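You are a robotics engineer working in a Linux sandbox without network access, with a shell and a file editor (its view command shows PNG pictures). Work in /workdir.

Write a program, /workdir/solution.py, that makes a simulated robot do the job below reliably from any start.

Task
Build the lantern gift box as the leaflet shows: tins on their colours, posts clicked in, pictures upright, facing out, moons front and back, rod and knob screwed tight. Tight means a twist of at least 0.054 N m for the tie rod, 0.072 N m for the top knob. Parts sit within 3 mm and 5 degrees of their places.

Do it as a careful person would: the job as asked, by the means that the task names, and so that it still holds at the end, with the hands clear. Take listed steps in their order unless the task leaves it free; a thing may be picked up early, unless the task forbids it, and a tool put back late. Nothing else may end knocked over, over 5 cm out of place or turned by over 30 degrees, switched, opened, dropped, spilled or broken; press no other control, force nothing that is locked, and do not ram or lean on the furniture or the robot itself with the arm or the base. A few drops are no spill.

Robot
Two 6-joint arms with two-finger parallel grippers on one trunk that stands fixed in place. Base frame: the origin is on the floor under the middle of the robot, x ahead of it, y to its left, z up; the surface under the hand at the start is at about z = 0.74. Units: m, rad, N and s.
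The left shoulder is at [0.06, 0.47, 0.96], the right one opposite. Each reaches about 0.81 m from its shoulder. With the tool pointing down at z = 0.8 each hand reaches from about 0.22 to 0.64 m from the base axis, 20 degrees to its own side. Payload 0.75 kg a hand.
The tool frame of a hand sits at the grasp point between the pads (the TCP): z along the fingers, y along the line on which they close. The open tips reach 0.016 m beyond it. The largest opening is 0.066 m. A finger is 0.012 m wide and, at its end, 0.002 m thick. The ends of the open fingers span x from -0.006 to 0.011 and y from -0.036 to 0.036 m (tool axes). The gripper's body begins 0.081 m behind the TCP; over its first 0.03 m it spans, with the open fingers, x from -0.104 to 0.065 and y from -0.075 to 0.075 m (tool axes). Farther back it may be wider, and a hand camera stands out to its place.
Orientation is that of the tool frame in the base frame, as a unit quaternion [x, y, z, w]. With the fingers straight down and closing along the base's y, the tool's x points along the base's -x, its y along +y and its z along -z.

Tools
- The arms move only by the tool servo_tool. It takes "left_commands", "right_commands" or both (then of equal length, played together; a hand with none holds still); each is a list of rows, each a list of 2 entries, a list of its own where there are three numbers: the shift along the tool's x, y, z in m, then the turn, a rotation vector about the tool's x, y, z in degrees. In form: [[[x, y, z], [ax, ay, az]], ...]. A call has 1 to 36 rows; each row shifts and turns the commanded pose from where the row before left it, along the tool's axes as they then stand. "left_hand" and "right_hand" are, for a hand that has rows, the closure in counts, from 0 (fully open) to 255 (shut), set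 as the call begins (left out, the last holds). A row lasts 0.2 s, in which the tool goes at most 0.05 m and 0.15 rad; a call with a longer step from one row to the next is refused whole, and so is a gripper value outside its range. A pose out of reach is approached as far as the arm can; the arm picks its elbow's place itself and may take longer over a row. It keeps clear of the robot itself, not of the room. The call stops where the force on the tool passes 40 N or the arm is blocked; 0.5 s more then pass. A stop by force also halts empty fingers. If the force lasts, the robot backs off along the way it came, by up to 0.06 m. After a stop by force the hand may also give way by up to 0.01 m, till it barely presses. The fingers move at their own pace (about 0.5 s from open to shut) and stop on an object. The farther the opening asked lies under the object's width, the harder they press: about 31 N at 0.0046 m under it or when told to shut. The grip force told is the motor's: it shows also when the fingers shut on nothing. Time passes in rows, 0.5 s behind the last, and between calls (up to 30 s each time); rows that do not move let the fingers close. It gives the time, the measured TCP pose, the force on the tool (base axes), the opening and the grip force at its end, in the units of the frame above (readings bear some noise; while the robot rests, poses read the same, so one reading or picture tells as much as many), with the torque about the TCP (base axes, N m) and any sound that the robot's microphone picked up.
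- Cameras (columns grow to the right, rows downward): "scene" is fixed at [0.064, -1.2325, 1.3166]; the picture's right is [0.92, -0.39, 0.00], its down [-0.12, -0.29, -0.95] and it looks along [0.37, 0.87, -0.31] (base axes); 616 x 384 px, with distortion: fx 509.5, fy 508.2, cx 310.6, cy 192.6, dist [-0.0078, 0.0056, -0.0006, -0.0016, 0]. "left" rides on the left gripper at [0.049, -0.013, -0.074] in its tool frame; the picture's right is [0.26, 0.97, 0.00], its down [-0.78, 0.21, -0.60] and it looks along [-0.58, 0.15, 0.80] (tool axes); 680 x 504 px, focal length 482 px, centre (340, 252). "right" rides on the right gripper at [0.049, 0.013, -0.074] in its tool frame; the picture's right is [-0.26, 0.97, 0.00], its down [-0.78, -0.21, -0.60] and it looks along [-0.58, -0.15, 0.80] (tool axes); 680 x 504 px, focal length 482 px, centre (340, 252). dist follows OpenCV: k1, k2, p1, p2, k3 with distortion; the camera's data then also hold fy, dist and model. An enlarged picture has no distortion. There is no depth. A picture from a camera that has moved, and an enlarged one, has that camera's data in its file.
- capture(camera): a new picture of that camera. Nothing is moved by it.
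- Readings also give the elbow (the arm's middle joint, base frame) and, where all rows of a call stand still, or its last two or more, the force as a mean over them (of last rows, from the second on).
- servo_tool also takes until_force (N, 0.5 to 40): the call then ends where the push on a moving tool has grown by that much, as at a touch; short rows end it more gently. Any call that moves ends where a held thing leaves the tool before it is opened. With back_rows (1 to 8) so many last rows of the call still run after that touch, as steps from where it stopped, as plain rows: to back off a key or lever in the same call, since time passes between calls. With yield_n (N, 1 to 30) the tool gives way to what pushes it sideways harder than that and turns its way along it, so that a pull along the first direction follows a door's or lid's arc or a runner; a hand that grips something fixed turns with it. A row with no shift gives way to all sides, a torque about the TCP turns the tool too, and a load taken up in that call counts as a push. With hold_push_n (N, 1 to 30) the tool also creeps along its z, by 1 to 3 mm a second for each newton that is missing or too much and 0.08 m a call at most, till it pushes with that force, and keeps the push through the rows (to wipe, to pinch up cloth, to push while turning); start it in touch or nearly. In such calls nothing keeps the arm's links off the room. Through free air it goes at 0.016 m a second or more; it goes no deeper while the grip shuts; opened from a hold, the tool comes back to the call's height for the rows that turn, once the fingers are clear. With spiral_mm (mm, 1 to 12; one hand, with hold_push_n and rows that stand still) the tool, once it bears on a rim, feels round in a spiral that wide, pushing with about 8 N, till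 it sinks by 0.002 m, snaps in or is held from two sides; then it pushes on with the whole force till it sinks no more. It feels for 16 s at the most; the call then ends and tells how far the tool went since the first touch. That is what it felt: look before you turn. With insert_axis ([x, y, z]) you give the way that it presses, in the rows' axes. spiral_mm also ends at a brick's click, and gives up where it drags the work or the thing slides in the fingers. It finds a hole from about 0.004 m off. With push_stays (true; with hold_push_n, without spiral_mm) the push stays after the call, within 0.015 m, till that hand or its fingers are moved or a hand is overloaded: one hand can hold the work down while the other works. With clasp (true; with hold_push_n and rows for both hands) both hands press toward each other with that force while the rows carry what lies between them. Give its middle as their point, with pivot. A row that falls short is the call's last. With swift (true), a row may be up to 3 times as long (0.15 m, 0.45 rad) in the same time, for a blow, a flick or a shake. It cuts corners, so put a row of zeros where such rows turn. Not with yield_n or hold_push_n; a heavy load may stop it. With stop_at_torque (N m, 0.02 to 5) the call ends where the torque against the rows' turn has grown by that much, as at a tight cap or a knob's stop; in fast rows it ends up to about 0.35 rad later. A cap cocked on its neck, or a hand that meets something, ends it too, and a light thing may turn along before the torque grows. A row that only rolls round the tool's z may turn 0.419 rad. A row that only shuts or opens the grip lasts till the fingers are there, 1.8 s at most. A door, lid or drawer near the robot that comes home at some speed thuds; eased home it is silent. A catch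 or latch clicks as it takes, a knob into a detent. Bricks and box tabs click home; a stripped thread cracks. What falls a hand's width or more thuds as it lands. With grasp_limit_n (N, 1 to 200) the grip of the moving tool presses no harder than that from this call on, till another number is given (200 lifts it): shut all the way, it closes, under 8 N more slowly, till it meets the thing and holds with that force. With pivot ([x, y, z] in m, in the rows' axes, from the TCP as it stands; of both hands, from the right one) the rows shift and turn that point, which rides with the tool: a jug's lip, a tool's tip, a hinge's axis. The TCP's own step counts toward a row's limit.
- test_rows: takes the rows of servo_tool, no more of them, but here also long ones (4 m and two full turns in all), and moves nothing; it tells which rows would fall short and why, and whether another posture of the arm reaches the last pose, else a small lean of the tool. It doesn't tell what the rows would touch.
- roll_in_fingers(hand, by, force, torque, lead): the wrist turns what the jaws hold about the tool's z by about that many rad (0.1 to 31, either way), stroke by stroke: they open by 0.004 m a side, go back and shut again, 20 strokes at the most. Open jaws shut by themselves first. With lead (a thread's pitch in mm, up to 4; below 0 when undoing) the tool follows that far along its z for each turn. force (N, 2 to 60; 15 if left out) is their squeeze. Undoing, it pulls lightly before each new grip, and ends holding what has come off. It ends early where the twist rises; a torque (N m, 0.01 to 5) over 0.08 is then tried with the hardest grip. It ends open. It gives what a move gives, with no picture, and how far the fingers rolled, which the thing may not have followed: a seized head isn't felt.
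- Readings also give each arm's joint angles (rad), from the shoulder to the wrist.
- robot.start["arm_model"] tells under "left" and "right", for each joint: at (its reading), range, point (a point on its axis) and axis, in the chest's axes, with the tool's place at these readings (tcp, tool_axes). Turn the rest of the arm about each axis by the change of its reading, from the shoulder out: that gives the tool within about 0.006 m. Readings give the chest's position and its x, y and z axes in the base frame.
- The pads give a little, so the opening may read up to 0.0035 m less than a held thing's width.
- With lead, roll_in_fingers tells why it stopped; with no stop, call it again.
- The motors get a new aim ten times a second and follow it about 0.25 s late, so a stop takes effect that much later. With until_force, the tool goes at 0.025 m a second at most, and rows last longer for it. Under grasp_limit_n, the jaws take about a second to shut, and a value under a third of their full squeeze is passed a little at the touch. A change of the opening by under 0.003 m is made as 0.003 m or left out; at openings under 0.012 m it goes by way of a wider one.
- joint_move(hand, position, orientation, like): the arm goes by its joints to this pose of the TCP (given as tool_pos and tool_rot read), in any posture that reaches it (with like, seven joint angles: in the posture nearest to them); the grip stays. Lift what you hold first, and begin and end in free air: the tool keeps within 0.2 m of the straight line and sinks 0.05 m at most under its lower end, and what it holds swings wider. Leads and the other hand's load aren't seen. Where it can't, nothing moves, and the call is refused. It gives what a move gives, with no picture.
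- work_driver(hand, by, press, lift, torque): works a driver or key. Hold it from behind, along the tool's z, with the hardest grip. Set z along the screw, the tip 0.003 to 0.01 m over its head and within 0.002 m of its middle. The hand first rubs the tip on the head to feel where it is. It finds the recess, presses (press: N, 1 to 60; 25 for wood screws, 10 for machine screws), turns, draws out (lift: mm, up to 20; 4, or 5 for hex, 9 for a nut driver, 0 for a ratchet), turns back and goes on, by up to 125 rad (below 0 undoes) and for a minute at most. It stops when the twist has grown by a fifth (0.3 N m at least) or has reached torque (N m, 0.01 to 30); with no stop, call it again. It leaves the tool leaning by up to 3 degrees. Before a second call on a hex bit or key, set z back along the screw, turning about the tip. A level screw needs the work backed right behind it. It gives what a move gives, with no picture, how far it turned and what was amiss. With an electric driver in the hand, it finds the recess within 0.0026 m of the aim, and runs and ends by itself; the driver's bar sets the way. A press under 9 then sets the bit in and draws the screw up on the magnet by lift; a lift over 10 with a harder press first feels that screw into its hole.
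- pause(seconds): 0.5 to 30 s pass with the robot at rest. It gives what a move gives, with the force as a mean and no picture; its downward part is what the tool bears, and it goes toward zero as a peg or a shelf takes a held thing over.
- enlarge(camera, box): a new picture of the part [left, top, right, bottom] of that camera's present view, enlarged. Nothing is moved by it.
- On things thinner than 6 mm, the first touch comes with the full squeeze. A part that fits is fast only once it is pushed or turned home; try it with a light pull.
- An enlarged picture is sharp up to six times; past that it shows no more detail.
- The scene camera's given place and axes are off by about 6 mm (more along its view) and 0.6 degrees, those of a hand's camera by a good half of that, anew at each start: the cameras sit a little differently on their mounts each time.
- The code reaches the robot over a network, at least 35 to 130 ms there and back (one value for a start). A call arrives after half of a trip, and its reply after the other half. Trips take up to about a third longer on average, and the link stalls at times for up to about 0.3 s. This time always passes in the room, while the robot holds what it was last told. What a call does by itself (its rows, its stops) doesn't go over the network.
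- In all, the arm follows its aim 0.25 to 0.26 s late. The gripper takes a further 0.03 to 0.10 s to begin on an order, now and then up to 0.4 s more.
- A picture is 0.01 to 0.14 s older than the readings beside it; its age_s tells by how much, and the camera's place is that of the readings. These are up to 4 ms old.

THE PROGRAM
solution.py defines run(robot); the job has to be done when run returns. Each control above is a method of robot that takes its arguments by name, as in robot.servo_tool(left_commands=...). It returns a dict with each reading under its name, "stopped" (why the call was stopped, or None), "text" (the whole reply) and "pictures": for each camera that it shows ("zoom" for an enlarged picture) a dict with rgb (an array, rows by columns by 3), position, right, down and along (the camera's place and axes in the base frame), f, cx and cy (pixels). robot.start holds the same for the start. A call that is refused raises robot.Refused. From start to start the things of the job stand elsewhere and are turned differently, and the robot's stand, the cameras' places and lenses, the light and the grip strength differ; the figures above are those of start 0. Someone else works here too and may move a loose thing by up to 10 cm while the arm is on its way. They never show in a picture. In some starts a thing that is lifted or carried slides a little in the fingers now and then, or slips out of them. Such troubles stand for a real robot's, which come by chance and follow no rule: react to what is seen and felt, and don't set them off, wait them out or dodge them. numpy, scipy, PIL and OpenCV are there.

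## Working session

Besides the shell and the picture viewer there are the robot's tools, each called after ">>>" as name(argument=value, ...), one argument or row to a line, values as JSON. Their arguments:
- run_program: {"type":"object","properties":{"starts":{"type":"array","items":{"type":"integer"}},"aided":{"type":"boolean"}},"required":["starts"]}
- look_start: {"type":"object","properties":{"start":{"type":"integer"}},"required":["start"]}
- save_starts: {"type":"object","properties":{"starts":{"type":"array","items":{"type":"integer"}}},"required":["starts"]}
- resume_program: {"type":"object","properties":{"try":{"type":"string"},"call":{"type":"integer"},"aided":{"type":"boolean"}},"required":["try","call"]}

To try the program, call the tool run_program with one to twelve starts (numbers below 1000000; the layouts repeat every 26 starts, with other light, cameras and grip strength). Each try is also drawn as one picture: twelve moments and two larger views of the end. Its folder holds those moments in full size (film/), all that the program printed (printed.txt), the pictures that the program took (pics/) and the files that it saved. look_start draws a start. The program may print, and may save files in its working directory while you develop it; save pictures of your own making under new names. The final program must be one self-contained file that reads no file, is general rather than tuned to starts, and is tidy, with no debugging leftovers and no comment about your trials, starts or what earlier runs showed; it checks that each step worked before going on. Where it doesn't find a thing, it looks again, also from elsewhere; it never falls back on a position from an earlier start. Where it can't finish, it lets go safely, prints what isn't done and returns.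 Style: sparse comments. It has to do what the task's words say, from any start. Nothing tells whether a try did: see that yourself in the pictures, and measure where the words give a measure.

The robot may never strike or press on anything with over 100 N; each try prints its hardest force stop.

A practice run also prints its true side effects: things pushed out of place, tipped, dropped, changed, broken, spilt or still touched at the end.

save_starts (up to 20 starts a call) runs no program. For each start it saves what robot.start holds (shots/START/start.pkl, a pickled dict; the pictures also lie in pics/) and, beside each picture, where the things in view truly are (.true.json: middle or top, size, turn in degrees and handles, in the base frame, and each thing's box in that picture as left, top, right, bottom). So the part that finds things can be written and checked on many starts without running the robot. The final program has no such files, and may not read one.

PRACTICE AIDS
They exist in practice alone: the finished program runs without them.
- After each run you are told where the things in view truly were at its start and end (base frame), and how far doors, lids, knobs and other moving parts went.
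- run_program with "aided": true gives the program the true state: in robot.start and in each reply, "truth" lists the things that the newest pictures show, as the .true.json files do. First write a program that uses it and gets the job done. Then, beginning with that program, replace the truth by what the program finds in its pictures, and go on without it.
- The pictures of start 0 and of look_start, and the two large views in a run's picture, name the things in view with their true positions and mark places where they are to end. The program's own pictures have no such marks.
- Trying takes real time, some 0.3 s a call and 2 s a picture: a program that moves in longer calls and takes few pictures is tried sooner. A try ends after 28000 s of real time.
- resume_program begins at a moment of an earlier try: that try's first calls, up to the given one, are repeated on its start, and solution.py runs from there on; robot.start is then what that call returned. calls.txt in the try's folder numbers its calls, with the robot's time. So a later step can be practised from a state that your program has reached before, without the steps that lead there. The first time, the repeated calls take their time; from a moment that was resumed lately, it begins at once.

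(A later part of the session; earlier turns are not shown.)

```bash
cd /workdir && sed -n 1,430p src/g_job.py
```

```text
# ---------------------------------------------------------------- the job

BENCH = np.array([0.28, 0.002])  # where both hands reach the box with their fingers upright
SPOTS = ((0.29, 0.22), (0.29, 0.28), (0.25, 0.25), (0.33, 0.25))  # free table beside it
CLEARINGS = ((0.31, 0.21), (0.31, 0.29), (0.31, 0.38), (0.46, -0.02), (0.44, -0.06))  # for fallen parts; both hands reach the last two


class Mouth:
    """Where a corner of a held part, its toe, enters a hole. Poses are mm and degrees from there, x toward the toe."""

    def __init__(self, arm, part, base, toe, depth, heading=None):
        self.arm, self.part, self.base = arm, part, base
        self.toe = level(*np.array(toe) * MM, np.arctan2(toe[1], toe[0]) if heading is None else heading)
        self.entry = shifted(part.goal, EZ * depth * MM) @ self.toe
        self.last, self.path = None, []

    @property
    def pose(self):
        return self.base.pose @ self.entry

    @property
    def state(self):
        return untwist(inv(self.pose) @ self.part.pose @ self.toe) / spread(1, 1)

    def tool(self, *x):
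        return self.pose @ twist(np.r_[x, np.zeros(6 - len(x))] * spread(1, 1)) @ inv(self.part.T @ self.toe)

    def shaft(self, start, end):
        return [self.tool(0, 0, z) for z in np.linspace(start, end, int(abs(end - start) / 50) + 2)]

    def hover(self, *x):
        self.arm.move(self.tool(*x), 0.005, still=2)
        self.arm.settle(self.tool(*x), self.pose[:3, 3], (1.2, 1.2, 2), 3)
        self.last = np.r_[self.state, 0, 0, 0]

    def push(self, *x, force=(0, 0, 0), wait=True, step=3.0):
        """Steers the toe toward a pose, with the arm's springs set to press it on with a force (N)."""
        x = np.r_[x, np.zeros(6 - len(x)), force]
        n = int(np.abs((x - self.last) * [1, 1, 1, 1, 1, 1, 3, 3, 1]).max() / step) + 1
        for y in np.linspace(self.last, x, n + 1)[1:]:
            strain = self.arm.strain(self.pose[:3, :3] @ y[6:], apply(self.pose, y[:3] * MM))
            self.path.append(self.arm.solve(self.tool(*y[:6])) + strain)
        self.last = x
        if wait:
            path, self.path = self.path, []
            if self.arm.follow(path, still=1, touching=True):
                self.last = np.r_[self.state, 0, 0, 0]
            note("      push", x[:6], x[6:], "->", self.state, self.arm.force)  #dbg
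        return self.state

    def wiggle(self, z, enough):
        """Pushes down, and to all sides in turn, till the toe has sunk far enough."""
        back = -3 * unit(self.push(0, 0, z, force=(0, 0, -1.5))[:2])
        for R in (np.eye(3), *quarters()[1:], 1.7 * np.eye(3)):
            if self.state[2] > enough:
                x, y = R[:2, :2] @ back
                self.push(x, y, z, force=(0.2 * x, 0.2 * y, -1.5))
        return self.state[2] <= enough

    def glide(self, depths):
        """Lets the part down in stages, as long as it runs freely."""
        for z in depths:
            sag = self.arm.sag
            stopped = self.arm.move(self.tool(0, 0, z), 0.006)
            note("      slide", self.state, self.arm.force)  #dbg
            if stopped or self.state[2] > z + 6:
                self.arm.sag = self.arm.sag if stopped else sag
                self.arm.ease()
                return

    def withdraw(self, height):
        self.arm.ease()
        self.arm.lift((height - min(self.state[2], 0)) * MM, step=0.004, still=3)


def way_through(*stops):
    return [blend(a, b, s) for a, b in zip(stops, stops[1:])
            for s in np.linspace(0, 1, int(norm(untwist(inv(a) @ b) * [1, 1, 1, 0, 0, 0.15]) / 0.012) + 2)[1:]]


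class Job(Kit):
    def reach_for(self, arms, body, holds, poses, tilts=(10, 20, 30, 36, 44)):
        """Goes over the best of the holds (cost, the fingertips' place, width) to drag a body by from the first pose through the rest."""
        grips = []
        for arm, (cost, hold, width), tilt, most in itertools.product(arms, holds, tilts, (0.97, 0.99)):
            R = hold[:3, :3] @ aim(0, tilt * DEG)
            G = frame(hold[:3, 3] - R @ FINGERTIP, R)
            path = arm.sweep([shifted(poses[0], EZ * 0.04) @ G] + [shifted(T @ G, EZ * 0.002) for T in poses], 0.0, most)
            share = (len(path) - 2) / (len(poses) - 1)
            if arm.load is None and share > 0.3 and self.gap(arm, path[1], [body, *arm.mate.bodies], width + 0.02) > 0.002:
                cost += tilt + 20 * np.abs(path)[:, 3].max() + 100 * arms.index(arm) + (share < 1) * (150 - 100 * share) + 1000 * (most > 0.97)
                grips.append((cost, arm, G, width, path))
        if not grips:
            raise NoGrip(f"the {body.name} is out of reach")
        _, arm, G, width, path = min(grips, key=lambda g: g[0])
        note("   hold", arm.side, G[:3, 3] / MM, G[:3, 2], len(path) - 1, len(poses))  #dbg
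        self.rest(arm.mate)
        arm.grip(width + 0.025)
        self.travel(arm, path[0])
        return arm, G, width, path

    def slide(self, arms, body, holds, poses):
        """Pinches a body and drags it over the table through these poses."""
        start = body.T
        arm, G, width, path = self.reach_for(arms, body, holds, [start] + poses)
        self.confirm(arm, body)
        arm.settle(shifted(start @ G, EZ * 0.026), within=(2, 2, 3))
        arm.move(start @ G, 0.005)
        arm.settle(start @ G, within=(2, 2, 1.5))
        arm.grip(0.0)
        note("pinch", arm.opening, arm.force)  #dbg
        if abs(arm.opening - width) > 0.008:
            raise Missing(body, "isn't between the fingers")
        self.calibration.forget(body)
        try:
            arm.drag(path[2:])
        finally:
            T = arm.pose @ inv(G)
            body.T = level(*T[:2, 3], start[2, 3], yaw_of(T))
        arm.ease()
        arm.grip(width + 0.02)
        arm.lift(0.05)
        arm.grip(0.066)

    def way_to_bench(self):
        """Poses of the base on its way along the rack to the bench."""
        base, start = self.base, self.base.T
        square_on = yaw_of(start) - wrap(yaw_of(start) - yaw_of(self.rack.T), np.pi / 2)
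        end = level(*BENCH, TABLE + FEET, yaw_of(start) - wrap(yaw_of(start), np.pi / 2))
        x = apply(inv(self.rack.T), start[:3, 3])[0]
        skin = base.shape.skin[base.shape.skin[:, 2] > 0.01]

        def lane(y):
            return [level(*apply(self.rack.T, (at, y, 0))[:2], TABLE + FEET, square_on) for at in (x - 0.02, min(x - 0.03, -0.225))]

        def risk(poses):
            room = [min(b.shape.gap(apply(inv(b.pose) @ T, skin), 0.03) for b in self.things if not b.rides_on(base)) for T in poses]
            return np.sum(np.exp(-np.array(room) / 0.005) + 0.01)
        return min([way_through(start, end)] + [way_through(start, *lane(y), end) for y in np.arange(-0.24, -0.3, -0.01)], key=risk)

    def place_base(self, within=0.007):
        """Slides the base to the bench, by a wall of its wells or by something on it, and measures it there."""
        base, turns = self.base, [frame(R=R) for R in quarters()]
        for attempt in range(4):
            if norm(base.place[:2] - BENCH) < (0.007 if attempt else within) and abs(wrap(yaw_of(base.T), np.pi / 2)) < 7 * DEG:
                return
            holds = [(3 * side, A @ frame(np.array([side * WELL, 0, DECK - 9]) * MM), 0.017) for A in turns for side in (-1, 1)]
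            holds += [(60, A @ frame(np.array([-WELL, side * 67.4, DECK - 9]) * MM), 0.037) for A in turns for side in (-1, 1)]
            holds += [(40 * (1 + (part.name == "tin")), part.T @ frame(EZ * (part.shape.skin[:, 2].max() - 0.02)) @ A, part.width)
                      for part in self.family(base, ("base", "panel")) for A in turns]
            try:
                self.slide(self.arms[::-1], base, holds, self.way_to_bench())
            except NoGrip:
                self.slide(self.arms[::-1], base, holds, way_through(base.T, shifted(base.T, -0.09 * self.rack.T[:3, 0])))
            for arm in (self.right, self.left):
                if arm.load is None:
                    self.rest(arm.mate)
                    looks = [((-70 * arm.sign,), 0.28, (15,)), ((-130 * arm.sign, -120 * arm.sign), 0.28, (10,))]
                    self.calibrate(arm, base, self.family(base, ["panel"]), EZ * DECK * MM, looks, 1)
            note("   bench", base.place / MM, yaw_of(base.T) / DEG)  #dbg

    def slide_rack(self, goal):
        """Slides the rack by the web between two of its empty holes."""
        webs = [(-y / 5, frame(np.array([TIN_SLOTS[0][0], y, RACK_TOP - 7]) * MM), 0.025) for y in (-68, 0, 68)]
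        self.slide([self.left], self.rack, webs, way_through(self.rack.T, goal))
        self.relocate(self.rack)
        note("   rack at", self.rack.place / MM, yaw_of(self.rack.T) / DEG, "for", goal[:2, 3] / MM, yaw_of(goal) / DEG)  #dbg

    def bring_rack(self, panel, grips):
        """Draws the rack nearer and turns it a little, if the panel is beyond the arm's reach."""
        rack, arm = self.rack, self.left

        def stretch(T, panel):
            return min(arm.chain.stretch(shifted(T @ panel.slot @ G, EZ * 0.03)) for G in grips)
        for attempt in range(3):
            if panel.parent is not rack or stretch(rack.T, panel) < 0.972:
                return
            self.rack_home = rack.T if self.rack_home is None else self.rack_home
            shifts = sorted(itertools.product(range(0, -120, -5), range(0, 100, 5)), key=norm)
            goals = (level(*rack.place[:2] + np.array(shift) * MM, TABLE, 15 * DEG) for shift in shifts)
            goal = next((T for T in goals if all(stretch(T, other) < 0.95 for other in self.panels if other.parent is rack)
                         and self.base.shape.gap(apply(inv(self.base.T) @ T, rack.shape.skin), 0.03) > 0.02), None)
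            if goal is None:
                raise Trouble("the panels are out of reach")
            self.slide_rack(goal)

    def return_rack(self):
        for attempt in range(3):
            if self.rack_home is None or norm(untwist(inv(self.rack_home) @ self.rack.T) / spread(20, 12)) < 1:
                return
            self.slide_rack(self.rack_home)

    def grasp(self, arm, part, G, opening, axial=False, slack=0.004):
        T = part.pose @ G
        back = (-T[:3, 2] if axial else EZ) * (apply(part.pose, part.shape.skin)[:, 2].max() - T[2, 3] + 0.026)
        arm.grip(opening)
        self.travel(arm, arm.solve(shifted(T, back), np.zeros(6)))
        self.confirm(arm, part)
        T = part.pose @ G
        arm.settle(shifted(T, back), within=(1.5, 1.5, 6), tries=3)
        arm.move(T, 0.01, still=2)
        arm.settle(T, within=(1.5, 1.5, 3), tries=3)
        before = arm.pose  #dbg
        arm.grip(0.0)
        note("   gripped", arm.opening / MM, untwist(inv(before) @ arm.pose) / spread(1, 1))  #dbg
        if not 0.4 * part.width < arm.opening < part.width + slack:
            raise Missing(part, "isn't between the fingers")

    @staticmethod
    def shut_on(arm, pose, G):
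        """The pose in the hand of a part that stood so, once the fingers have centred it."""
        return twist(untwist(inv(arm.pose) @ pose @ G) * [1, 0, 1, 0, 1, 0]) @ inv(G)

    def take(self, arm, part, options, opening, lifts, release=None, axial=False):
        """Picks a part up by the best of the options; gives the grip and the place that go with it."""
        G, place = self.choose(arm, part, options, opening, lifts, release)
        self.grasp(arm, part, G, opening, axial)
        part.origin, stocked = part.pose, part.parent is self.rack
        part.parent, part.T, arm.load = arm.hand, self.shut_on(arm, part.origin, G), part
        arm.lift(lifts[0])
        if not stocked:
            self.back_off(arm)
        return G, place

    def hold(self, arm, part, options, opening, lifts, release=None):
        """Gets a part into the hand, with a grip that serves to build it in."""
        if arm.load is None or part.grip is None:
            if part.slot is not None:
                self.stand(part)
            part.grip, place = self.take(arm, part, options, opening, lifts, release, part.pose[2, 2] < 0.95)
            part.goal = inv(self.base.pose) @ place
        elif self.has_slid(part):
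            self.regrip(arm, part)

    def stand(self, part):
        """Sees to it that a part stands free and upright."""
        for arm in self.arms:
            if arm.load is part:
                self.put_down(arm, part, part.origin)
        for attempt in range(4):
            if part.pose[2, 2] > 0.95:
                if part.parent is None:
                    part.T = part.T @ level(0, 0, 0, wrap(yaw_of(part.T), np.pi / 2) - yaw_of(part.T))
                return
            try:
                self.turn_up(self.left, part)
            except NoGrip:
                self.turn_up(self.right, part)
        raise Trouble(f"the {part.name} won't stand")

    def turn_up(self, arm, part):
        """Takes a lying part with the hand tilted one way, and stands it on the table with the hand tilted the other.

        Where there is no room for that, it is laid down where there is.
        """
        radius, length, opening = part.width / 2, part.shape.skin[:, 2].max(), part.width + 0.02
        roll = turn_about(part.T[:3, 2], part.T[:3, 0], 0.05 * rot(EZ * (arm.heading(part.place) + 4 * self.stray) * DEG)[:, 0] - EZ)
        part.T = part.T @ level(0, 0, 0, roll - wrap(roll, np.pi / 2) * (part.name == "post"))

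        def grip(share, tilt, roll, side=0.0):
            R = aim(0, tilt * DEG, roll * DEG)
            dip = 0.01 * R[0, 2] + 0.005 * abs(R[0, 0])
            pad = EZ * share * length - EX * max(0, dip - radius + 0.001)
            return level(0, 0, 0, side * DEG) @ frame(pad - R @ (FINGERTIP - EZ * 0.01), R)

        def room(numbers):
            q = arm.chain.solve(shifted(part.T, EZ * 0.006) @ grip(*numbers), 0.0, 0.98)
            return -1 if q is None else self.gap(arm, q, arm.mate.bodies, opening, 0.006)
        plain = list(itertools.product((0.3, 0.5, 0.7, 0.85), (10, 25, 38, 48, 58, 70, 90, 110, 130), (0, 180), [0]))
        odd = self.dice.uniform((0.12, 10, 0, -35), (0.88, 150, 2, 35), (1200, 4)) * (1, 1, 1, part.name != "post")
        odd[:, 2] = odd[:, 2] // 1 * 180
        grips = [(300 * abs(x[0] - 0.55) * length + 0.3 * abs(x[1] - 55) + abs(x[3]), grip(*x)) for x in plain + sorted(odd, key=room)[-16:]]
        places = []
        for spot, yaw in itertools.product(CLEARINGS if arm is self.left else CLEARINGS[-2:], range(0, 360, 30)):
            standing = level(*spot, TABLE, yaw * DEG)
            lying = standing @ frame(EZ * radius, rot(EY * np.pi / 2)) @ frame(-EZ * length / 2)
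            ease = max(self.ease_of(self.left, [shifted(lying, EZ * 0.006) @ grip(0.5, 53, roll)], [part], opening) for roll in (0, 180))
            places += [(cost + 10 * self.whim(), T) for cost, T in ((0, standing), (300 - 20 * ease, lying))
                       if cost < 400 and self.room_for(part, T, 0.03) > 0.02]
        options = [(a + b, G, T) for a, G in grips for b, T in places if (T @ G)[2, 2] < -0.3]
        part.grip = None
        self.put_down(arm, part, self.take(arm, part, options, opening, (0.05, 0.04))[1])

    def has_slid(self, part):
        change = untwist(part.T @ part.grip)
        return norm(change[:3]) > 0.011 or norm(change[3:]) > {"rod": 2.5, "knob": 6}.get(part.name, 9) * DEG

    def mind(self, arm, part, floor=0.0):
        if self.watch(arm, part, floor) < 0.35:
            raise Trouble(f"the {part.name} doesn't show in the fingers")
        if self.has_slid(part):
            raise Trouble(f"the {part.name} has slid in the fingers")

    def regrip(self, arm, part, stance=np.eye(4)):
        """Stands the part on the table, where the loosened fingers keep it upright while they go over to its grip."""
        held, G, opening = stance @ inv(part.T), stance @ part.grip, part.width + 0.011
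        spots = [level(x, y, TABLE, yaw * DEG) for x, y in SPOTS for yaw in range(-180, 180, 30)] if arm is self.left else [part.origin]
        spot = max(spots, key=lambda S: self.ease_of(arm, [shifted(S, EZ * 0.035) @ held] + [S @ blend(held, G, s) for s in (0, 0.5, 1)], opening=opening)
                   + self.room_for(part, S @ stance, 0.02) / MM + self.whim())
        note("   spot", spot[:3, 3], yaw_of(spot) / DEG)  #dbg
        self.travel(arm, arm.solve(shifted(spot, EZ * 0.035) @ held, np.zeros(6)))
        arm.grip(0.0, 10)
        arm.move(shifted(spot, -EZ * 0.001) @ held, 0.005, still=2)
        stood = part.pose @ inv(stance)
        note("   stood", untwist(inv(spot) @ stood) / spread(1, 1), arm.force)  #dbg
        spot = level(*stood[:2, 3], spot[2, 3], yaw_of(stood))
        arm.ease()
        if part.name in ("post", "rod"):
            arm.grip(0.0, 4)
        else:
            arm.grip(opening)
        arm.move(spot @ G, 0.01, still=2)
        arm.settle(spot @ G, within=(1.5, 1.5, 2), tries=3)
        part.T = self.shut_on(arm, spot, G) @ stance
        arm.grip(0.0)
        arm.lift(0.03)

    def put_down(self, arm, part, place):
        T = shifted(place, EZ * -0.001) @ inv(part.T)
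        self.travel(arm, arm.solve(shifted(T, EZ * 0.035), np.zeros(6)))
        arm.settle(shifted(T, EZ * 0.025), T[:3, 3], tries=2)
        for height in (0.005, 0.0, 0.0):
            if arm.move(shifted(T, EZ * height), 0.004, still=2) or arm.force[2] > 10:
                break
        note("   put", (arm.pose - T)[:3, 3] / MM, arm.force)  #dbg
        arm.ease()
        part.parent, part.T, arm.load = None, place, None
        arm.grip(part.width + 0.025)
        arm.lift(0.05)

    def release(self, arm, part, opening, lift):
        T = arm.pose
        arm.ease()
        arm.load = None
        part.parent, part.T = self.base, part.goal
        arm.grip(opening)
        arm.lift(lift, T)
        if not self.seated(arm.mate, part):
            raise Missing(part, "isn't in its place")

    def observe(self, arm, points, poses, stay=True, rolls=(0,)):
        """Puts the other hand's camera where it sees the points and stays out of the way of these poses, also with the hand rolled."""
        closing = np.arctan2(poses[0][1, 1], poses[0][0, 1]) / DEG
        azimuths = sorted(range(20, 170, 10), key=lambda a: abs(wrap(arm.sign * a - closing, 180)) + 0.6 * abs(a - 90))
        ghosts = [body for T in poses for roll in rolls for body in arm.ghost(arm.solve(T, np.zeros(6)) + np.eye(6)[5] * roll * DEG)]
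        if arm.mate.opening < 0.05:
            arm.mate.grip(0.066)
        waiting = arm.q
        self.travel(arm.mate, self.viewpoint(arm.mate, points, arm.sign * np.array(azimuths), (0.27, 0.32, 0.38), (15, 25, 5),
                                             (arm.load,), ghosts, stay and not self.stray), still=4)
        if np.abs(arm.q - waiting).max() > 0.05:
            self.travel(arm, waiting, make_way=False)

    def ease_of(self, arm, poses, ignore=(), opening=None):
        """Room and comfort of the arm at these poses; higher is better."""
        joints = [arm.chain.solve(T, 0.0, 0.98) for T in poses]
        if any(q is None for q in joints):
            return -np.inf
        return min(self.gap(arm, q, [*ignore, *arm.mate.bodies], opening, 0.01, False) / MM
                   - abs(q[3]) - 3 * arm.chain.stretch(T) - 4 * max(0, 0.7 - q[4]) - 20 * max(0, abs(q[5]) - 2.4) for q, T in zip(joints, poses))

    def lead_in(self, arm, part, depth, toes, lean, dip):
        """Dips a leaning part's lowest corner into its hole, draws it against the wall, and rights it there."""
        mouth = max((Mouth(arm, part, self.base, toe, depth) for toe in toes),
                    key=lambda m: self.ease_of(arm, [m.tool(-4.5, 0, 32, 0, lean), m.tool(0, 0, 0, 0, lean)], [self.base])
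                    + self.whim())
        note("   lean toward", mouth.pose[:3, 0])  #dbg
        hole = apply(self.base.pose @ part.goal, EZ * depth * MM)
        points = [hole + EZ * z + 0.008 * np.array([a, b, 0]) for a, b in CORNERS for z in (0.002, 0.025, 0.05)]
        self.travel(arm, arm.solve(mouth.tool(-4.5, 0, 32, 0, lean), np.zeros(6)))
        self.observe(arm, points, [mouth.tool(5, 0, -3, 0, lean), arm.pose, *mouth.shaft(-depth, 66)])
        aside = 0.0
        for attempt in range(4):
            self.mind(arm, part)
            mouth.hover(-4.5, 0, 5, 0, lean)
            mouth.push(-4.5, 0, -dip, 0, lean)
            mouth.push(0, 0, -dip - 0.5, 0, lean, wait=False)
            for push in (1.2, 2.2, 3.2):
                if mouth.push(0, 0, -dip - 0.5, 0, lean, force=(push, 0, -1.5))[0] > -1.5:
                    break
            if norm(mouth.state[:2]) < 7:
                mouth.push(0, 0, -dip - 1, 0, 0.7 * lean, force=(1.5, 0, -3.5), wait=False)
                mouth.push(0, aside, -dip - 2, force=(1.5, 0, -3.5), wait=False)
                for sway in ((0, -2), (2, 0), (-2, 0), (0, 2), (0, -3.5)):
                    state = mouth.push(0, aside, -8, *sway, force=(0.8, 0, -3))
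                    if norm(state[:2]) > 10:
                        break
                    if state[2] < -5:
                        return mouth
                    aside = np.clip(aside - 0.25 * state[1], -4, 4)
            mouth.withdraw(20)
        raise Trouble(f"the {part.name} doesn't go in")

    def place_tin(self, i):
        arm, tin = self.left, self.tins[i]
        if tin.parent is self.base:
            return
        grips = [(tilt - 2 * depth, frame(EZ * (TIN_HEIGHT - depth) * MM, aim(heading * DEG, tilt * DEG)))
                 for heading in (-60, -30, 0, 30) for tilt in (5, 15, 25) for depth in (12, 22)]
        places = [self.base.pose @ level(*self.wells[i], k * np.pi / 4) for k in range(8)]
        self.hold(arm, tin, [(*grip, place) for grip in grips for place in places], 0.056, (0.04, 0.1), 0.05)
        mouth = self.lead_in(arm, tin, WELL_DEPTH, [rot(EZ * k * np.pi / 4) @ (20, 0, 0) for k in range(8)], 10, 4)
        mouth.push(0, 0, -WELL_DEPTH, force=(0, 0, -2))
        self.watch(arm, tin)
        note("   seen", mouth.state)  #dbg
        if norm(mouth.state[:2]) > 3.5 or mouth.state[2] > 3 - WELL_DEPTH:
            raise Trouble("a tin doesn't sink into its well")
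        self.release(arm, tin, 0.05, 0.06)

    def place_post(self, i):
        arm, post = self.left, self.posts[i]
        if post.parent is not self.base:
            sockets = [np.array(corner) * MM for corner in square(SOCKET, DECK - TENON)]
            socket = max((p for p in sockets if all(norm(other.T[:3, 3] - p) > 0.01 for other in self.posts[:i])),
                         key=lambda p: apply(self.base.pose, p) @ [0.2, 1, 0])
            grips = [(tilt + h / 3, frame(EZ * h * MM, aim(heading * DEG, tilt * DEG)))
                     for heading in (-90, 0, 90) for tilt in (0, 5, 12, 20, 28) for h in (90, 110, 125)]
            places = [self.base.pose @ level(*socket, k * np.pi / 2) for k in range(4)]
            self.hold(arm, post, [(*grip, place) for grip in grips for place in places], 0.034, (0.045, 0.08))
            mouth = self.lead_in(arm, post, TENON, square(5.9, 0), 15, 2.4)
            arm.snapped = False
            for force in (8, 13, 18, 23, 28):
                if mouth.push(0, 0, -TENON, force=(0, 0, -force))[2] < -TENON - 4 or arm.snapped:
                    break
            note("   snapped", arm.snapped, force, mouth.state)  #dbg
            post.fast = arm.snapped
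            if not post.fast:
                self.watch(arm, post)
                if norm(mouth.state[:2]) > 3 or mouth.state[2] > -7:
                    raise Trouble("a post doesn't sink into its socket")
```

```bash
cd /workdir && sed -n 430,857p src/g_job.py
```

```text
                    raise Trouble("a post doesn't sink into its socket")
            self.release(arm, post, 0.034, 0.17 - post.grip[2, 3])
        if not post.fast:
            self.press_home(arm, post)

    def press_home(self, arm, post):
        """Presses on a post's top with the shut fingers till it clicks."""
        top, R = apply(post.pose, EZ * POST_HEIGHT * MM), (post.pose @ post.grip)[:3, :3]
        T = frame(top - R @ FINGERTIP, R)
        self.travel(arm, arm.solve(shifted(T, EZ * 0.02), np.zeros(6)))
        arm.grip(0.0)
        arm.settle(shifted(T, EZ * 0.008), top + EZ * 0.008, (1, 1, 3), 4)
        arm.snapped = False
        arm.follow(arm.line(T, 0.003), touching=True)
        for force in (8, 14, 20, 26, 32):
            if arm.snapped or arm.follow([arm.solve(T) + arm.strain(-force * EZ, top)], touching=True):
                break
        note("   pressed", arm.snapped, force, arm.force, untwist(inv(T) @ arm.pose) / spread(1, 1))  #dbg
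        arm.ease()
        arm.lift(0.025)
        post.fast = arm.snapped
        if not post.fast:
            raise Trouble("a post doesn't click")

    def seek(self, mouth):
        """Rubs a held nut over the end of its screw till it drops on."""
        arm, part = mouth.arm, mouth.part
        for attempt in range(6):
            self.mind(arm, part)
            mouth.hover(0, 0, 3)
            mouth.push(0, 0, 0, wait=False)
            depth = mouth.push(0, 0, -0.5, force=(0, 0, -2))[2]
            for n, x in enumerate((0, 0.8, 1.6, 0, -0.8, -1.6)):
                if depth > -1.3:
                    depth = mouth.push(x, 2.5 * (-1) ** n, -1, force=(0, 0.7 * (-1) ** n, -2), step=1.5)[2]
            mouth.push(0, 0, -2.5, force=(0, 0, -5 if depth < -1.3 else -2))
            self.mind(arm, part, 0.007)
            note("   seen", mouth.state)  #dbg
            if -6 < mouth.state[2] < -1.8 and norm(mouth.state[:2]) < 2.5:
                part.parent, part.T, arm.load = self.base, part.goal, None
                return
            mouth.withdraw(8)
        raise Trouble(f"the {part.name} doesn't find its thread")

    def screw(self, arm, part, free_run, tight, squeeze=200):
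        """Screws a part down; near its seat in short strokes, since slipping fingers soon wander off it."""
        height, twists = (part.pose @ part.grip)[2, 3] + 0.006, []

        def centre(within):
            T = frame((*self.base.place[:2], height), aim(yaw_of(arm.pose @ frame(R=aim(0).T))))
            if norm(arm.settle(T, within=(within, within, 4), tries=3)) > 0.005:
                arm.settle(T, within=(within, within, 4))
        while len(twists) < 32:
            turn, before = min(2.7 - arm.wound, max(0.45, free_run - part.turned)), arm.wound
            if turn > 0.5:
                if arm.roll(turn, turn / (2 * np.pi) * MM, 0.2, stop_at_torque=0.04):
                    free_run = min(free_run, part.turned + 6)
                else:
                    part.drags.append(arm.torque[2])
            else:
                arm.roll(turn, 0.0, 0.06)
                twists.append(arm.torque[2] - np.median(part.drags or [0.1]))
            part.turned += arm.wound - before
            note("   turned", round(part.turned, 2), arm.torque[2], arm.opening, np.array(twists[-1:]))  #dbg
            arm.grip(part.width + 0.02)
            if len(twists) > 3 and np.mean(twists[-4:]) > 0.8 * tight and sorted(twists)[-3] > 1.3 * tight:
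                break
            if arm.wound > 2.1:
                centre(3)
                arm.roll(-2.7 - arm.wound)
            centre(1.3)
            arm.grip(0.0, squeeze)
            if arm.opening < 0.4 * part.width:
                raise Missing(part, "isn't between the fingers")
            arm.follow([arm.q + arm.strain(-4 * EZ, arm.pose[:3, 3])], touching=True, still=0)
        else:
            arm.grip(part.width + 0.02)
            if np.mean(twists[-12:]) < 0.7 * tight:
                raise Trouble(f"the {part.name} doesn't get tight")
        part.fast = True
        arm.lift(part.shape.skin[:, 2].max() + 0.025 - part.grip[2, 3])
        if not self.seated(arm.mate, part):
            raise Missing(part, "isn't in its place")

    def place_rod(self):
        arm, rod = self.left, self.rod
        if rod.fast:
            return
        if rod.parent is self.base:
            self.grasp(arm, rod, rod.grip, 0.034)
        else:
            square_on, foot = wrap(yaw_of(self.base.T), np.pi / 2), apply(self.base.pose, EZ * DECK * MM)
            options = [(h / 3, frame(EZ * h * MM, aim(heading * DEG)), level(*foot, square_on - heading * DEG))
                       for heading in range(-180, 180, 15) for h in (162, 175, 190)]
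            self.hold(arm, rod, options, 0.034, (0.035, 0.08))
            mouth = Mouth(arm, rod, self.base, (0, 0, 0), STUD, square_on - yaw_of(self.base.pose @ rod.goal))
            self.travel(arm, arm.solve(mouth.tool(0, 0, 75), np.zeros(6)))
            self.observe(arm, [mouth.pose[:3, 3] + np.array(p) * MM for z in (2, 20, 40) for p in square(4, z)], mouth.shaft(-8, 70), rolls=range(0, 360, 45))
            self.mind(arm, rod)
            mouth.hover(0, 0, 14)
            self.seek(mouth)
        self.screw(arm, rod, 35, 0.054)

    @staticmethod
    def edge_grip(offset, tilt, depth):
        """On a panel's top edge, the hand tilted in the panel's plane."""
        return frame(np.array([0, offset, PANEL_HEIGHT - depth]) * MM, aim(-np.pi / 2, tilt * DEG))

    def find_grooves(self, mouth, tip):
        """One low corner of the panel finds its groove first, then the other."""
        mouth.hover(-2, 0, 4, 0, tip)
        mouth.push(-2, 0, 0, 0, tip, wait=False)
        if not any(mouth.push(-2, y, -2, 0, tip, force=(0, 0.25 * y, -2), step=1.5)[2] < -2.5 for y in (0, 2.5, -2.5)):
            return False
        if not any(mouth.push(0.5, y, -7, 0, tip, force=(1.2, 0.2 * y, -1.5), step=1.5)[0] > -2 for y in (0, 2.5, -2.5)):
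            return False
        for yaw in (0, 1.5, -1.5, 2.5, -2.5):
            state = mouth.push(0.5, 0, -9, 0, 0.5, yaw, force=(1.0, 0, -2), step=1.0)
            if state[2] + 2.1 * state[4] < -3:
                break
        self.watch(mouth.arm, mouth.part)
        x, y, z, _, tip, yaw = mouth.state
        note("   seen", mouth.state)  #dbg
        return (max(z, z + 2.1 * tip) < -2 and max(abs(x), abs(y), abs(y - 2.1 * yaw)) < 5
                and mouth.push(0, 0, -18, force=(0, 0, -1.5), step=5)[2] < -13)

    def slot_panel(self, arm, panel):
        depth, tip = POST_HEIGHT - TENON, 3.0
        mouth = max((Mouth(arm, panel, self.base, (0, y, 0), depth) for y in (-60.4, 60.4)),
                    key=lambda m: self.ease_of(arm, [m.tool(-2, 0, 24, 0, tip)]))
        self.travel(arm, arm.solve(mouth.tool(-2, 0, 24, 0, tip), np.zeros(6)))
        points = [apply(mouth.pose, np.array([x, y, z]) * MM) for x in (5, -10, -110, -126) for y in (-4, 4) for z in (2, 40)]
        self.observe(arm, points, mouth.shaft(10, -depth), False)
        for attempt in range(4):
            self.mind(arm, panel)
            if self.find_grooves(mouth, tip):
                break
            mouth.withdraw(12)
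        else:
            raise Trouble("a panel doesn't find its grooves")
        mouth.glide((-35, -55, -75, -95, -112, 5 - depth))
        self.watch(arm, panel)
        note("   seen", mouth.state)  #dbg
        if mouth.state[2] > 10 - depth or norm(mouth.state[:2]) > 8:
            raise Trouble("a panel sticks in its grooves")
        self.release(arm, panel, 0.03, 0.05)

    @property
    def stop(self):
        """On the table, in the middle of the base's left side, x outward."""
        return level(*self.base.place[:2], TABLE, np.pi / 2 + wrap(yaw_of(self.base.T), np.pi / 2)) @ frame(EX * 0.085)

    def wipe(self, panel, holds, *stops):
        """Draws the open fingertips through these poses, lightly pressed down; gives the pose that they got to."""
        arm, G, _, path = self.reach_for(self.arms, panel, holds, [stops[0]] + way_through(*stops), (0, 10, 20, 30))
        arm.wipe(path[1:])
        return arm.chain.pose(path[-1]) @ inv(G)

    def way_to_stop(self, panel, shift=0.0):
        """The room for steering a flat panel, by one of its edges, square against the base; and its poses on that way."""
        stop, ways = self.stop, []
        x, y, _ = apply(inv(stop), panel.middle + shift)
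        with_fingers = np.array(ring(PANEL_HALF / MM, 8) + square(36, 8, 50)) * MM
        for yaw in turn_about(EZ, stop[:3, 0], panel.T[:3, 2]) % (np.pi / 2) - np.array([0, np.pi / 2]):
            pivot = frame(EY * np.sign(yaw) * np.clip((x - PANEL_HALF) / (abs(np.sin(yaw)) + 1e-6), 0, 0.16))
            arc = [level(x, y, 0.002, yaw) @ pivot @ level(0, 0, 0, -s * yaw) @ inv(pivot) for s in np.linspace(0, 1, 5)]
            poses = [stop @ T for T in arc + [level(PANEL_HALF, arc[-1][1, 3], 0.002)]]
            room = min(self.rack.shape.gap(apply(inv(self.rack.T) @ T, with_fingers), 0.02) for T in poses)
            room = min(room, 0.04 - abs(arc[-1][1, 3]), x - PANEL_HALF + 0.015 - 0.11 * abs(np.sin(yaw)), apply(poses[0], 0.076 * EX)[0] - 0.235)
            ways.append((room - 0.003 * abs(yaw), yaw, poses))
        return max(ways, key=lambda way: way[0])

    def drag_panel(self, panel):
        """Presses the fingertips on a fallen panel and draws it to the free table beside the base."""
        up = panel.T[:3, 0] * np.sign(panel.T[2, 0])
        point = panel.middle + 0.0015 * up + (up[2] < 0.9) * 0.035 * unit(up * up[2] - EZ)
        shifts = [np.r_[spot - panel.middle[:2], 0] for spot in itertools.product(np.arange(0.25, 0.34, 0.01), np.arange(0.17, 0.36, 0.02))]
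        shift = max(shifts, key=lambda shift: self.way_to_stop(panel, shift)[0] - 0.04 * norm(shift) + self.whim() * MM)
        swept = np.vstack([apply(panel.T, panel.shape.skin) + s * shift + 0.015 * EZ for s in np.linspace(0.2, 1, 9)])
        if self.base.shape.gap(apply(inv(self.base.T), swept), 0.01) < -0.008:
            raise Missing(panel, "is hemmed in")
        holds = [(0, level(0, 0, 0, heading * DEG), 0.02) for heading in range(0, 360, 30)]
        panel.T = self.wipe(panel, holds, frame(point), frame(point + shift + 0.005 * unit(shift))) @ frame(-point) @ panel.T

    def push_panel(self, panel, yaw, poses):
        holds = [(0, level(PANEL_HALF + 0.005, np.clip(-0.05 * yaw, -0.016, 0.016), 0, heading), 0.04) for heading in (0, np.pi)]
        try:
            self.wipe(panel, holds, poses[0] @ frame(0.01 * EX), *poses, *[poses[-1] @ frame(x * EX) for x in (-0.008, 0.015)])
        except NoGrip:
            return False
        panel.T = poses[-1] @ inv(poses[0]) @ panel.T
        self.relocate(self.base)
        return True

    def tip_up(self, arm, panel):
        """Tips a panel up about the edge that bears on the base, till the opposite one is between the fingers.

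        A corner of the outer fingertip lifts that edge by friction, while the hand rocks to get the other corner under it.
        """
        opening, slope = 0.03, 65
        x, y, _ = apply(inv(self.stop), panel.middle)
        hinge = self.stop @ frame(EY * y)
        lying = np.rint(hinge[:3, :3].T @ panel.T[:3, :3])
        length = 2 * PANEL_HALF + 0.0036 * (2 * abs(lying[0, 2]) - 1)

        def tool(side, radius, rise, yaw=0.0, roll=0.0):
            R = rot(EZ * yaw * DEG) @ rot(EX * roll * DEG) @ rot(EY * (90 - slope) * DEG) @ aim(-side * np.pi / 2)
            return hinge @ frame((length + radius) * rot(-EY * rise * DEG)[:, 0] - R @ (FINGERTIP + EY * side * opening / 2), R)
        ways = []
        for side, rock in itertools.product((1, -1), (1, -1)):
            stops = [shifted(tool(side, radius, rise, rock * yaw, rock * roll), EZ * 0.003) for radius, rise, yaw, roll in (
                (x + 0.009 - length / 2, 0, 8, 0), (-0.011, 0, 8, 0), (-0.013, 5, 8, 10), (-0.013, 11, 8, 30), (-0.013, 17, -16, 30),
                (-0.013, 35, -8, 15), (-0.014, slope - 10, 0, 0))]
            poses = [stops[0]] + [blend(a, b, s / n) for a, b, n in zip(stops, stops[1:], (5, 2, 3, 3, 5, 5)) for s in range(1, n + 1)]
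            path = arm.sweep(poses, 0.0, 0.98)
            if len(path) == len(poses):
                room = min(self.gap(arm, q + arm.chain.strain(q, 10 * EZ), [panel], opening, 0.02, False) + 0.02 * (n < 11) for n, q in enumerate(path))
                note("      way", side, rock, room / MM, np.array(path).min(0), np.array(path).max(0))  #dbg
                ways.append((room - 0.002 * side * lying[2, 0] - 0.003 * np.abs(np.diff(path, axis=0)).sum(), side, path))
        if not ways:
            raise Trouble("the panel is out of reach")
        _, side, path = max(ways, key=lambda way: way[0])
        arm.grip(opening)
        self.travel(arm, arm.solve(shifted(arm.chain.pose(path[0]), EZ * 0.04), path[0]))
        arm.touch(path[0])
        path = [q + arm.q - path[0] for q in path]
        self.calibration.forget(self.base)
        arm.follow([q + arm.strain(-1.5 * EZ) for q in path[1:6]], touching=True)
        note("      tip0", apply(inv(hinge) @ arm.pose, FINGERTIP + EY * side * opening / 2) / MM, arm.force)  #dbg
        arm.follow(path[6:], touching=True, pace=0.5)
        arm.grip(0.0)
        note("   gripped", arm.opening / MM)  #dbg
        if arm.opening < 0.4 * panel.width:
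            raise Missing(panel, "isn't between the fingers")
        panel.origin = hinge @ frame(0.0015 * EX, rot(-EY * slope * DEG)) @ frame(EX * length / 2, lying) @ frame(-panel.shape.core)
        G = inv(panel.origin) @ tool(side, -0.014, slope) @ frame(EY * side * opening / 2)
        panel.parent, panel.T, arm.load = arm.hand, self.shut_on(arm, panel.origin, G), panel
        arm.move(shifted(arm.pose, 0.02 * (hinge[:3, 0] + EZ)), 0.005)

    def pick_up_panel(self, arm, panel):
        for attempt in range(7):
            (room, yaw, poses), (x, y, z) = self.way_to_stop(panel), apply(inv(self.stop), panel.middle)
            if z < 0.006 and abs(x - PANEL_HALF) < 0.012 and abs(y) < 0.045 and abs(yaw) < 6 * DEG:
                return self.tip_up(arm, panel)
            if not (z < 0.006 and room > 0.001 and self.push_panel(panel, yaw, poses)):
                self.drag_panel(panel)
            self.find_loose(panel)
        raise Trouble("a fallen panel can't be picked up")

    def right_panel(self, arm, panel, side):
        """Stands a held panel on one edge after the other, the fingers going from corner to corner, till its foot is down."""
        core, wrist = frame(panel.shape.core), turn_about(EX, EZ, -panel.T[2, :3])
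        for k in range(int(abs(wrist) / (np.pi / 2) + 0.38), 0, -1):
            up = np.sign(wrist) * k * np.pi / 2
            panel.grip = core @ frame(R=rot(EX * up * (1 - 0.5 / k))) @ side @ frame(EZ * 0.064, aim(-np.pi / 2))
            self.regrip(arm, panel, frame(EZ * (PANEL_HALF + 0.0018 * (-1) ** k), rot(-EX * up)) @ inv(core))
            panel.grip = None

    def place_panel(self, i):
        arm, panel = self.left, self.panels[i]
        if panel.parent is self.base:
            return
        if arm.load is None:
            sides = [frame(R=R) @ frame(np.array([-SOCKET, 0, DECK]) * MM) for R in quarters()]
            sides = [T for T in sides if (abs(T[:3, 0] @ self.front) > 0.5) == (panel in self.moons)
                     and not any(other.parent is self.base and np.allclose(other.T, T) for other in self.panels)]
            panel.goal = min(sides, key=lambda T: apply(self.base.pose @ T, (0, 0, 0)) @ [-1, 1, 0])
            panel.grip = None
            options = [((offset == 0) * 5 - depth, self.edge_grip(offset, tilt, depth), None) for offset in (0, 20, 40) for tilt in (25, 35, 45) for depth in (9, 16)]
            self.bring_rack(panel, [G for _, G, _ in options])
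            if panel.parent is None:
                core = frame(panel.shape.core)
                turns = [core @ frame(R=rot(EX * k * np.pi / 2) @ R) @ inv(core) for k in range(4) for R in quarters()[::2]]
                options = [(cost + 5 * (A[0, 0] < 0), A @ G, None) for A in turns if (panel.T @ A)[2, 2] > 0.6 for cost, G, _ in options]
            try:
                self.take(arm, panel, options, 0.04, (0.028, 0), axial=True)
            except NoGrip:
                if panel.parent is self.rack:
                    raise
                self.pick_up_panel(arm, panel)
        side = level(0, 0, 0, np.pi * (panel.T[1, 0] < 0))
        self.right_panel(arm, panel, side)
        place = self.base.pose @ panel.goal

        def ease(G):
            return self.ease_of(arm, [shifted(place @ G, EZ * h) for h in (0.003, 0.157)], [panel], 0.012)
        if panel.grip is None or ease(panel.grip) == -np.inf:
            grips = [(depth, side @ self.edge_grip(offset, tilt, depth))
                     for offset in (-15, 0, 15) for tilt in (-35, -25, 25, 35, 45, 52) for depth in (9, 16)]
            panel.grip = max(grips, key=lambda g: 0.25 * g[0] + ease(g[1]))[1]
        note("   side", place[:3, 3], panel.grip[:3, 3] / MM, panel.grip[:3, 2])  #dbg
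        if self.has_slid(panel):
            self.regrip(arm, panel)
        self.slot_panel(arm, panel)

    def pinch_eaves(self, arm, roof, half, eave):
        """Takes a tipped or upturned roof by its rim; as it lifts off, it swings in line with the fingers."""
        pad, down, options = frame(FINGERTIP - EZ * 0.006), -np.sign(roof.T[2, 2]), []
        for A, B, y, skew, lean in itertools.product(quarters(), quarters()[::2], (-0.6, 0, 0.6), (-45, -20, 0, 20, 45), (0, 15, 28, 40)):
            R = A @ rot(EZ * skew * DEG) @ rot(EY * down * lean * DEG) @ np.c_[-EY, EZ, -EX] @ B
            G = frame(A @ (half - 6, y * half, eave + 2.5) * MM, R) @ inv(pad)
            options.append((2 * lean + abs(skew) / 4 + 20 * abs(y) + 10 * self.whim(), G, None))
        G, _ = self.choose(arm, roof, options, 0.04, (0.06, 0))
        roof.grip, roof.width = None, 0.003
        self.grasp(arm, roof, G, 0.04, True, 0.018)
        roof.origin = roof.T
        roof.parent, roof.T, arm.load = arm.hand, pad @ frame(R=swing(G[2, :3], np.sign(G[2, 1]) * EY)) @ inv(G @ pad), roof
        arm.lift(0.08)
        self.back_off(arm)

    def lay_roof(self, arm, roof):
        """Sets the far rim of a pinched roof on the table, the right way up, and lets the near one slide off the fingers."""
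        ways = []
        for (x, y), heading, tilt in itertools.product(itertools.product((0.3, 0.33), (0.27, 0.33, 0.4)), range(0, 360, 20), (45, 58)):
            R = aim(heading * DEG, tilt * DEG) @ rot(EZ * np.pi / 2)
            R = R @ rot(EZ * np.pi * ((R @ roof.T[:3, 2])[2] < 0))
            P = apply(frame(R=R) @ roof.T, roof.shape.skin)
            T = frame(np.array([x, arm.sign * y, TABLE + 0.004]) - np.r_[P[:, :2].mean(0), P[:, 2].min()], R)
            poses = [shifted(T, EZ * 0.04), T, T @ frame(-EZ * 0.04)]
            ways.append((self.ease_of(arm, poses, opening=0.03) + self.room_for(roof, T @ roof.T, 0.02) / MM + 0.2 * tilt + self.whim(), poses))
        above, down, away = max(ways, key=lambda way: way[0])[1]
        note("   lay", max(w[0] for w in ways), down[:3, 3], down[:3, 2])  #dbg
        self.travel(arm, arm.solve(above, np.zeros(6)))
        arm.move(down, 0.005, still=2)
        roof.attach(None)
        arm.load = None
        arm.grip(0.03)
        arm.move(away, 0.005)
        arm.lift(0.05)
        arm.grip(0.066)
        self.find_roofs([roof])

    def place_roof(self, roof, size, rest):
        """Threads a roof over the rod, down to what it rests on, so many mm above the deck."""
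        depth, (half, _, eave, collar, foot, _) = ROD_HEIGHT - rest, size
        if roof.parent is self.base:
            return
        if roof.origin is None or roof not in self.things:
            self.find_roofs([roof])
        arm = self.hand_at(roof.place)
        if arm.load is None and roof.T[2, 2] < 0.8:
            self.pinch_eaves(arm, roof, half, eave)
        if arm.load is roof and roof.grip is None:
            self.lay_roof(arm, roof)
        roof.width = 2 * collar * MM
        goal, opening, turns = frame(EZ * (DECK + rest - eave) * MM), roof.width + 0.02, [frame(R=R) for R in quarters()]
        options = [(tilt, A @ frame(EZ * (foot + 17) * MM, aim(0, tilt * DEG)), self.base.pose @ goal @ B)
                   for A in turns for B in turns for tilt in range(5, 35, 5)]
        self.hold(arm, roof, options, opening, (0.06, (depth + 25) * MM))
        mouth = Mouth(arm, roof, self.base, (0, 0, eave), depth, 0.0)
        self.travel(arm, arm.solve(mouth.tool(0, 0, eave + 16), np.zeros(6)))
        points = [self.base.place + np.array(p) * MM for z in (DECK + 70, DECK + 135, DECK + ROD_HEIGHT + 20) for p in square(80, z)]
        self.observe(arm, points, mouth.shaft(20, -depth), False)
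        for attempt in range(4):
            self.mind(arm, roof)
            mouth.hover(0, 0, 4)
            if mouth.wiggle(-6, -3.5) and mouth.wiggle(-26, -21.5):
                break
            mouth.withdraw(10)
        else:
            raise Trouble(f"the {roof.name} doesn't go over the rod")
        rim = eave - depth
        mouth.glide(np.linspace(-26, rim + 6, int(depth / 20) + 1)[1:])
        for attempt in range(3):
            self.watch(arm, roof)
            if mouth.state[2] > rim + 16:
                raise Trouble(f"the {roof.name} sticks on the rod")
            mouth.last = np.r_[mouth.state, 0, 0, 0]
            if any(mouth.push(0, 0, rim - 3, 0, 0, yaw, force=(0, 0, -1.5), step=1.5)[2] < rim - 2 for yaw in (0, 1, -1, 2, -2, 3, -3)):
                mouth.push(0, 0, -depth, force=(0, 0, -3))
            self.watch(arm, roof)
            note("   seen", mouth.state)  #dbg
            if mouth.state[2] < 2.5 - depth:
                break
            arm.ease()
            arm.lift(0.005, step=0.004, still=2)
        else:
            raise Trouble(f"the {roof.name} doesn't settle")
        self.release(arm, roof, opening, (depth - foot + 30) * MM)

    def stand_knob(self, arm):
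        """Takes the lying knob with the hand tilted one way, and stands it on the table with the hand tilted the other."""
        knob = self.knob
        middle, axis = apply(knob.T, KNOB_MIDDLE), knob.T[:3, 2]
        side = unit(np.cross(EZ, axis))
        R = np.c_[np.cross(side, axis), side, axis]
        knob.T = frame(middle - R @ KNOB_MIDDLE, R)

        def grip(tilt, roll):
            R = aim(0, tilt * DEG, roll)
            return frame(KNOB_MIDDLE - 0.009 * R[:, 2], R)
        spots = [level(0.31, arm.sign * y, TABLE, yaw * DEG) for y in (0.27, 0.35) for yaw in range(0, 360, 30)]
        options = [(0, G, spot) for G in (grip(52, 0), grip(40, np.pi)) for spot in spots]
        lying = [level(0.35, arm.sign * 0.3, TABLE + 0.0144, arm.sign * yaw * DEG) @ frame(R=rot(EY * np.pi / 2)) @ frame(-KNOB_MIDDLE)
                 for yaw in (45, 0, -60, -120)]
        options += [(110 + tilt, grip(tilt, roll), place) for tilt in (90, 125) for roll in (0, np.pi) for place in lying]
        knob.grip = None
        self.put_down(arm, knob, self.take(arm, knob, options, 0.056, (0.05, 0.04))[1])

    def place_knob(self):
        knob = self.knob
        if knob.fast:
            return
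        if knob not in self.things:
            self.find_knob()
        arm = self.hand_at(knob.place)
        if knob.parent is self.base:
            self.grasp(arm, knob, knob.grip, 0.056)
        else:
            if arm.load is not None and knob.grip is None:
                self.put_down(arm, knob, knob.origin)
            for attempt in range(4):
                if arm.load is None and knob.T[2, 2] < 0.9:
                    self.stand_knob(arm)
                    if not self.study_knob(apply(knob.T, KNOB_MIDDLE)):
                        raise Missing(knob)
            if arm.load is None:
                if knob.T[2, 2] < 0.9:
                    raise Trouble("the knob won't stand")
                knob.T = frame(apply(knob.T, KNOB_MIDDLE) - KNOB_MIDDLE)
            square_on, foot = wrap(yaw_of(self.base.T), np.pi / 2), apply(self.base.pose, EZ * (DECK + KNOB_SEAT) * MM)
            options = [(0, frame(EZ * 0.028, aim(heading * DEG)), level(*foot, square_on - heading * DEG)) for heading in range(-180, 180, 15)]
            self.hold(arm, knob, options, 0.056, (0.04, 0.025))
            mouth = Mouth(arm, knob, self.base, (0, 0, 0), ROD_HEIGHT - KNOB_SEAT, square_on - yaw_of(self.base.pose @ knob.goal))
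            self.travel(arm, arm.solve(mouth.tool(0, 0, 16), np.zeros(6)))
            self.observe(arm, [mouth.pose[:3, 3] + np.array(p) * MM for z in (-30, -5, 20) for p in square(16, z)], mouth.shaft(-8, 25), False, range(0, 360, 45))
            self.seek(mouth)
        self.screw(arm, knob, 39, 0.072, 14)
```

```bash
cd /workdir && grep -n "_ > 1\|_ >= \|_ == \|_ < " src/*.py; grep -n "#" solution.py | head -80; sed -n 1,60p dev/dry.py
```

```text
src/d_arm.py:361:                term(miss, noise, [(i, J), (i + 6, np.eye(6)), (24 + 6 * marks.index(mark), -adjoint(inv(seen)))], _ > 1)
33:# ---------------------------------------------------------------- geometry
134:# ---------------------------------------------------------------- edge models
136:# Colour contrasts: weights on R, G, B whose sum is higher inside an edge than outside.
143:# Colours by hue, its tolerance and the least saturation.
636:# ---------------------------------------------------------------- the kit and the grippers (mm)
639:FEET = 0.002  # under the base (m)
644:PANEL_HALF = 0.0622  # mean of half its width and half its height (m)
645:KNOB_MIDDLE = EZ * 0.02  # of its head (m)
646:FINGERTIP = np.array([0.0033, 0.0, 0.0141])  # in the tool frame (m)
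647:# half width of eaves and skirt, height of eaves, half width, foot and top of the collar
794:# ---------------------------------------------------------------- arms
797:FRICTION = np.array([5.5, 11, 5.5, 2, 2, 4]) * 1e-3  # how far each joint trails its command (rad)
798:STIFFNESS = np.array([110, 270, 240, 20, 37, 10])  # N m / rad
799:PRESS = 4  # of the fingertips when they wipe (N)
1157:# ---------------------------------------------------------------- moving about and looking
1467:# ---------------------------------------------------------------- finding the kit
1861:# ---------------------------------------------------------------- the job
1863:BENCH = np.array([0.28, 0.002])  # where both hands reach the box with their fingers upright
1864:SPOTS = ((0.29, 0.22), (0.29, 0.28), (0.25, 0.25), (0.33, 0.25))  # free table beside it
1865:CLEARINGS = ((0.31, 0.21), (0.31, 0.29), (0.31, 0.38), (0.46, -0.02), (0.44, -0.06))  # for fallen parts; both hands reach the last two
# kinematic dry run: python dev/dry.py LAYOUT...
import sys,os,glob,json,pickle,time,traceback
os.environ['OMP_NUM_THREADS']=os.environ['OPENBLAS_NUM_THREADS']='1'
os.makedirs('/workdir/tmp/dry%d'%os.getpid(),exist_ok=True); os.chdir('/workdir/tmp/dry%d'%os.getpid())
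exec(compile(open(os.environ.get('SOL','/workdir/solution.py')).read(),'/workdir/solution.py','exec'))
class Mock:
    class Refused(Exception): pass
    def __init__(s,n):
        s.start=pickle.load(open(f'/workdir/shots/{n}/start.pkl','rb')); s.n=n
        s.chain={k:Chain(s.start,k) for k in('left','right')}
        s.q={k:np.array(s.start[k+'_joint angles'])[JOINTS] for k in s.chain}
        s.open={k:.066 for k in s.chain}; s.time=0; s.width=0.02
        T={}
        for f in glob.glob(f'/workdir/shots/{n}/pics/*.true.json'):
            d=json.load(open(f)); d=d if isinstance(d,list) else d.get('things',d)
            for t in d: T[(t['name'],tuple(t['centre']))]=t
        s.start['truth']=list(T.values())
    def servo_tool(s,**a):
        for k in s.chain:
            if k+'_commands' in a:
                T=s.chain[k].pose(s.q[k])
                for d,r in a[k+'_commands']:
                    T=T@frame(d,rot(np.array(r)*DEG)); c=s.chain[k]
                    lim=c.limits; c.limits=lim+[-.2,.2]; q=c.solve(T,s.q[k][5],1.0); c.limits=lim
                    if q is not None: s.q[k]=q
                s.time+=.2*len(a[k+'_commands'])+.5
            if k+'_hand' in a: s.open[k]=(1-a[k+'_hand']/255)*.066 or s.width
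        r={'stopped':None,'text':'heard: snap'}
        for k,c in s.chain.items():
            T=c.pose(s.q[k]); q7=np.zeros(7); q7[JOINTS]=s.q[k]
            r.update({k+'_tool_pos':T[:3,3],k+'_tool_rot':Rotation.from_matrix(T[:3,:3]).as_quat(),k+'_joint angles':q7,k+'_wrist_force':np.zeros(3),k+'_torque':np.zeros(3),k+'_opening':s.open[k]})
        return r
FRICTION*=1e-3
Chain.strain=lambda s,q,f,at=None:np.linalg.solve(s.jacobian(q,s.pose(q)[:3,3] if at is None else at),np.r_[f*[1e-4,1e-4,5e-4],0,0,0])
save=snap=lambda *a:None
Arm.capture=lambda s,keep=False:None
Kit.confirm=Kit.seated=lambda s,*a,**k:True
Cell.watch=Cell.measure_mount=lambda s,*a,**k:1.0
Cell.sight=lambda s,*a,**k:True
Calibration.solve=lambda s:None
_grasp=Job.grasp
def grasp(s,arm,part,*a,**k):
    arm.robot.width=part.width-.0005
    return _grasp(s,arm,part,*a,**k)
Job.grasp=grasp
_slide=Job.slide
def slide(s,arms,body,*a):
    arms[0].robot.width=.017 if body is s.base else .025
    return _slide(s,arms,body,*a)
Job.slide=slide
def screw(s,arm,part,*a):
    arm.grip(part.width+.02)
    arm.roll(-2.7-arm.wound); arm.roll(2.7-arm.wound)
    arm.lift(part.shape.skin[:, 2].max() + 0.025 - part.grip[2, 3])
Job.screw=screw
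def layout(job,robot):
    g=lambda n:truths(robot,n)
    b=g('lantern base')[0]; job.base.T=level(*b['centre'][:2],.742,b['yaw']*DEG)
    posts=np.array([t['centre'] for t in g('corner post')]+[g('tie rod')[0]['centre']]); yaw=(g('tie rod')[0]['yaw']+90)*DEG
    c=np.array(g('tie rod')[0]['centre'])-rot(EZ*yaw)@(0,.104,0)
```

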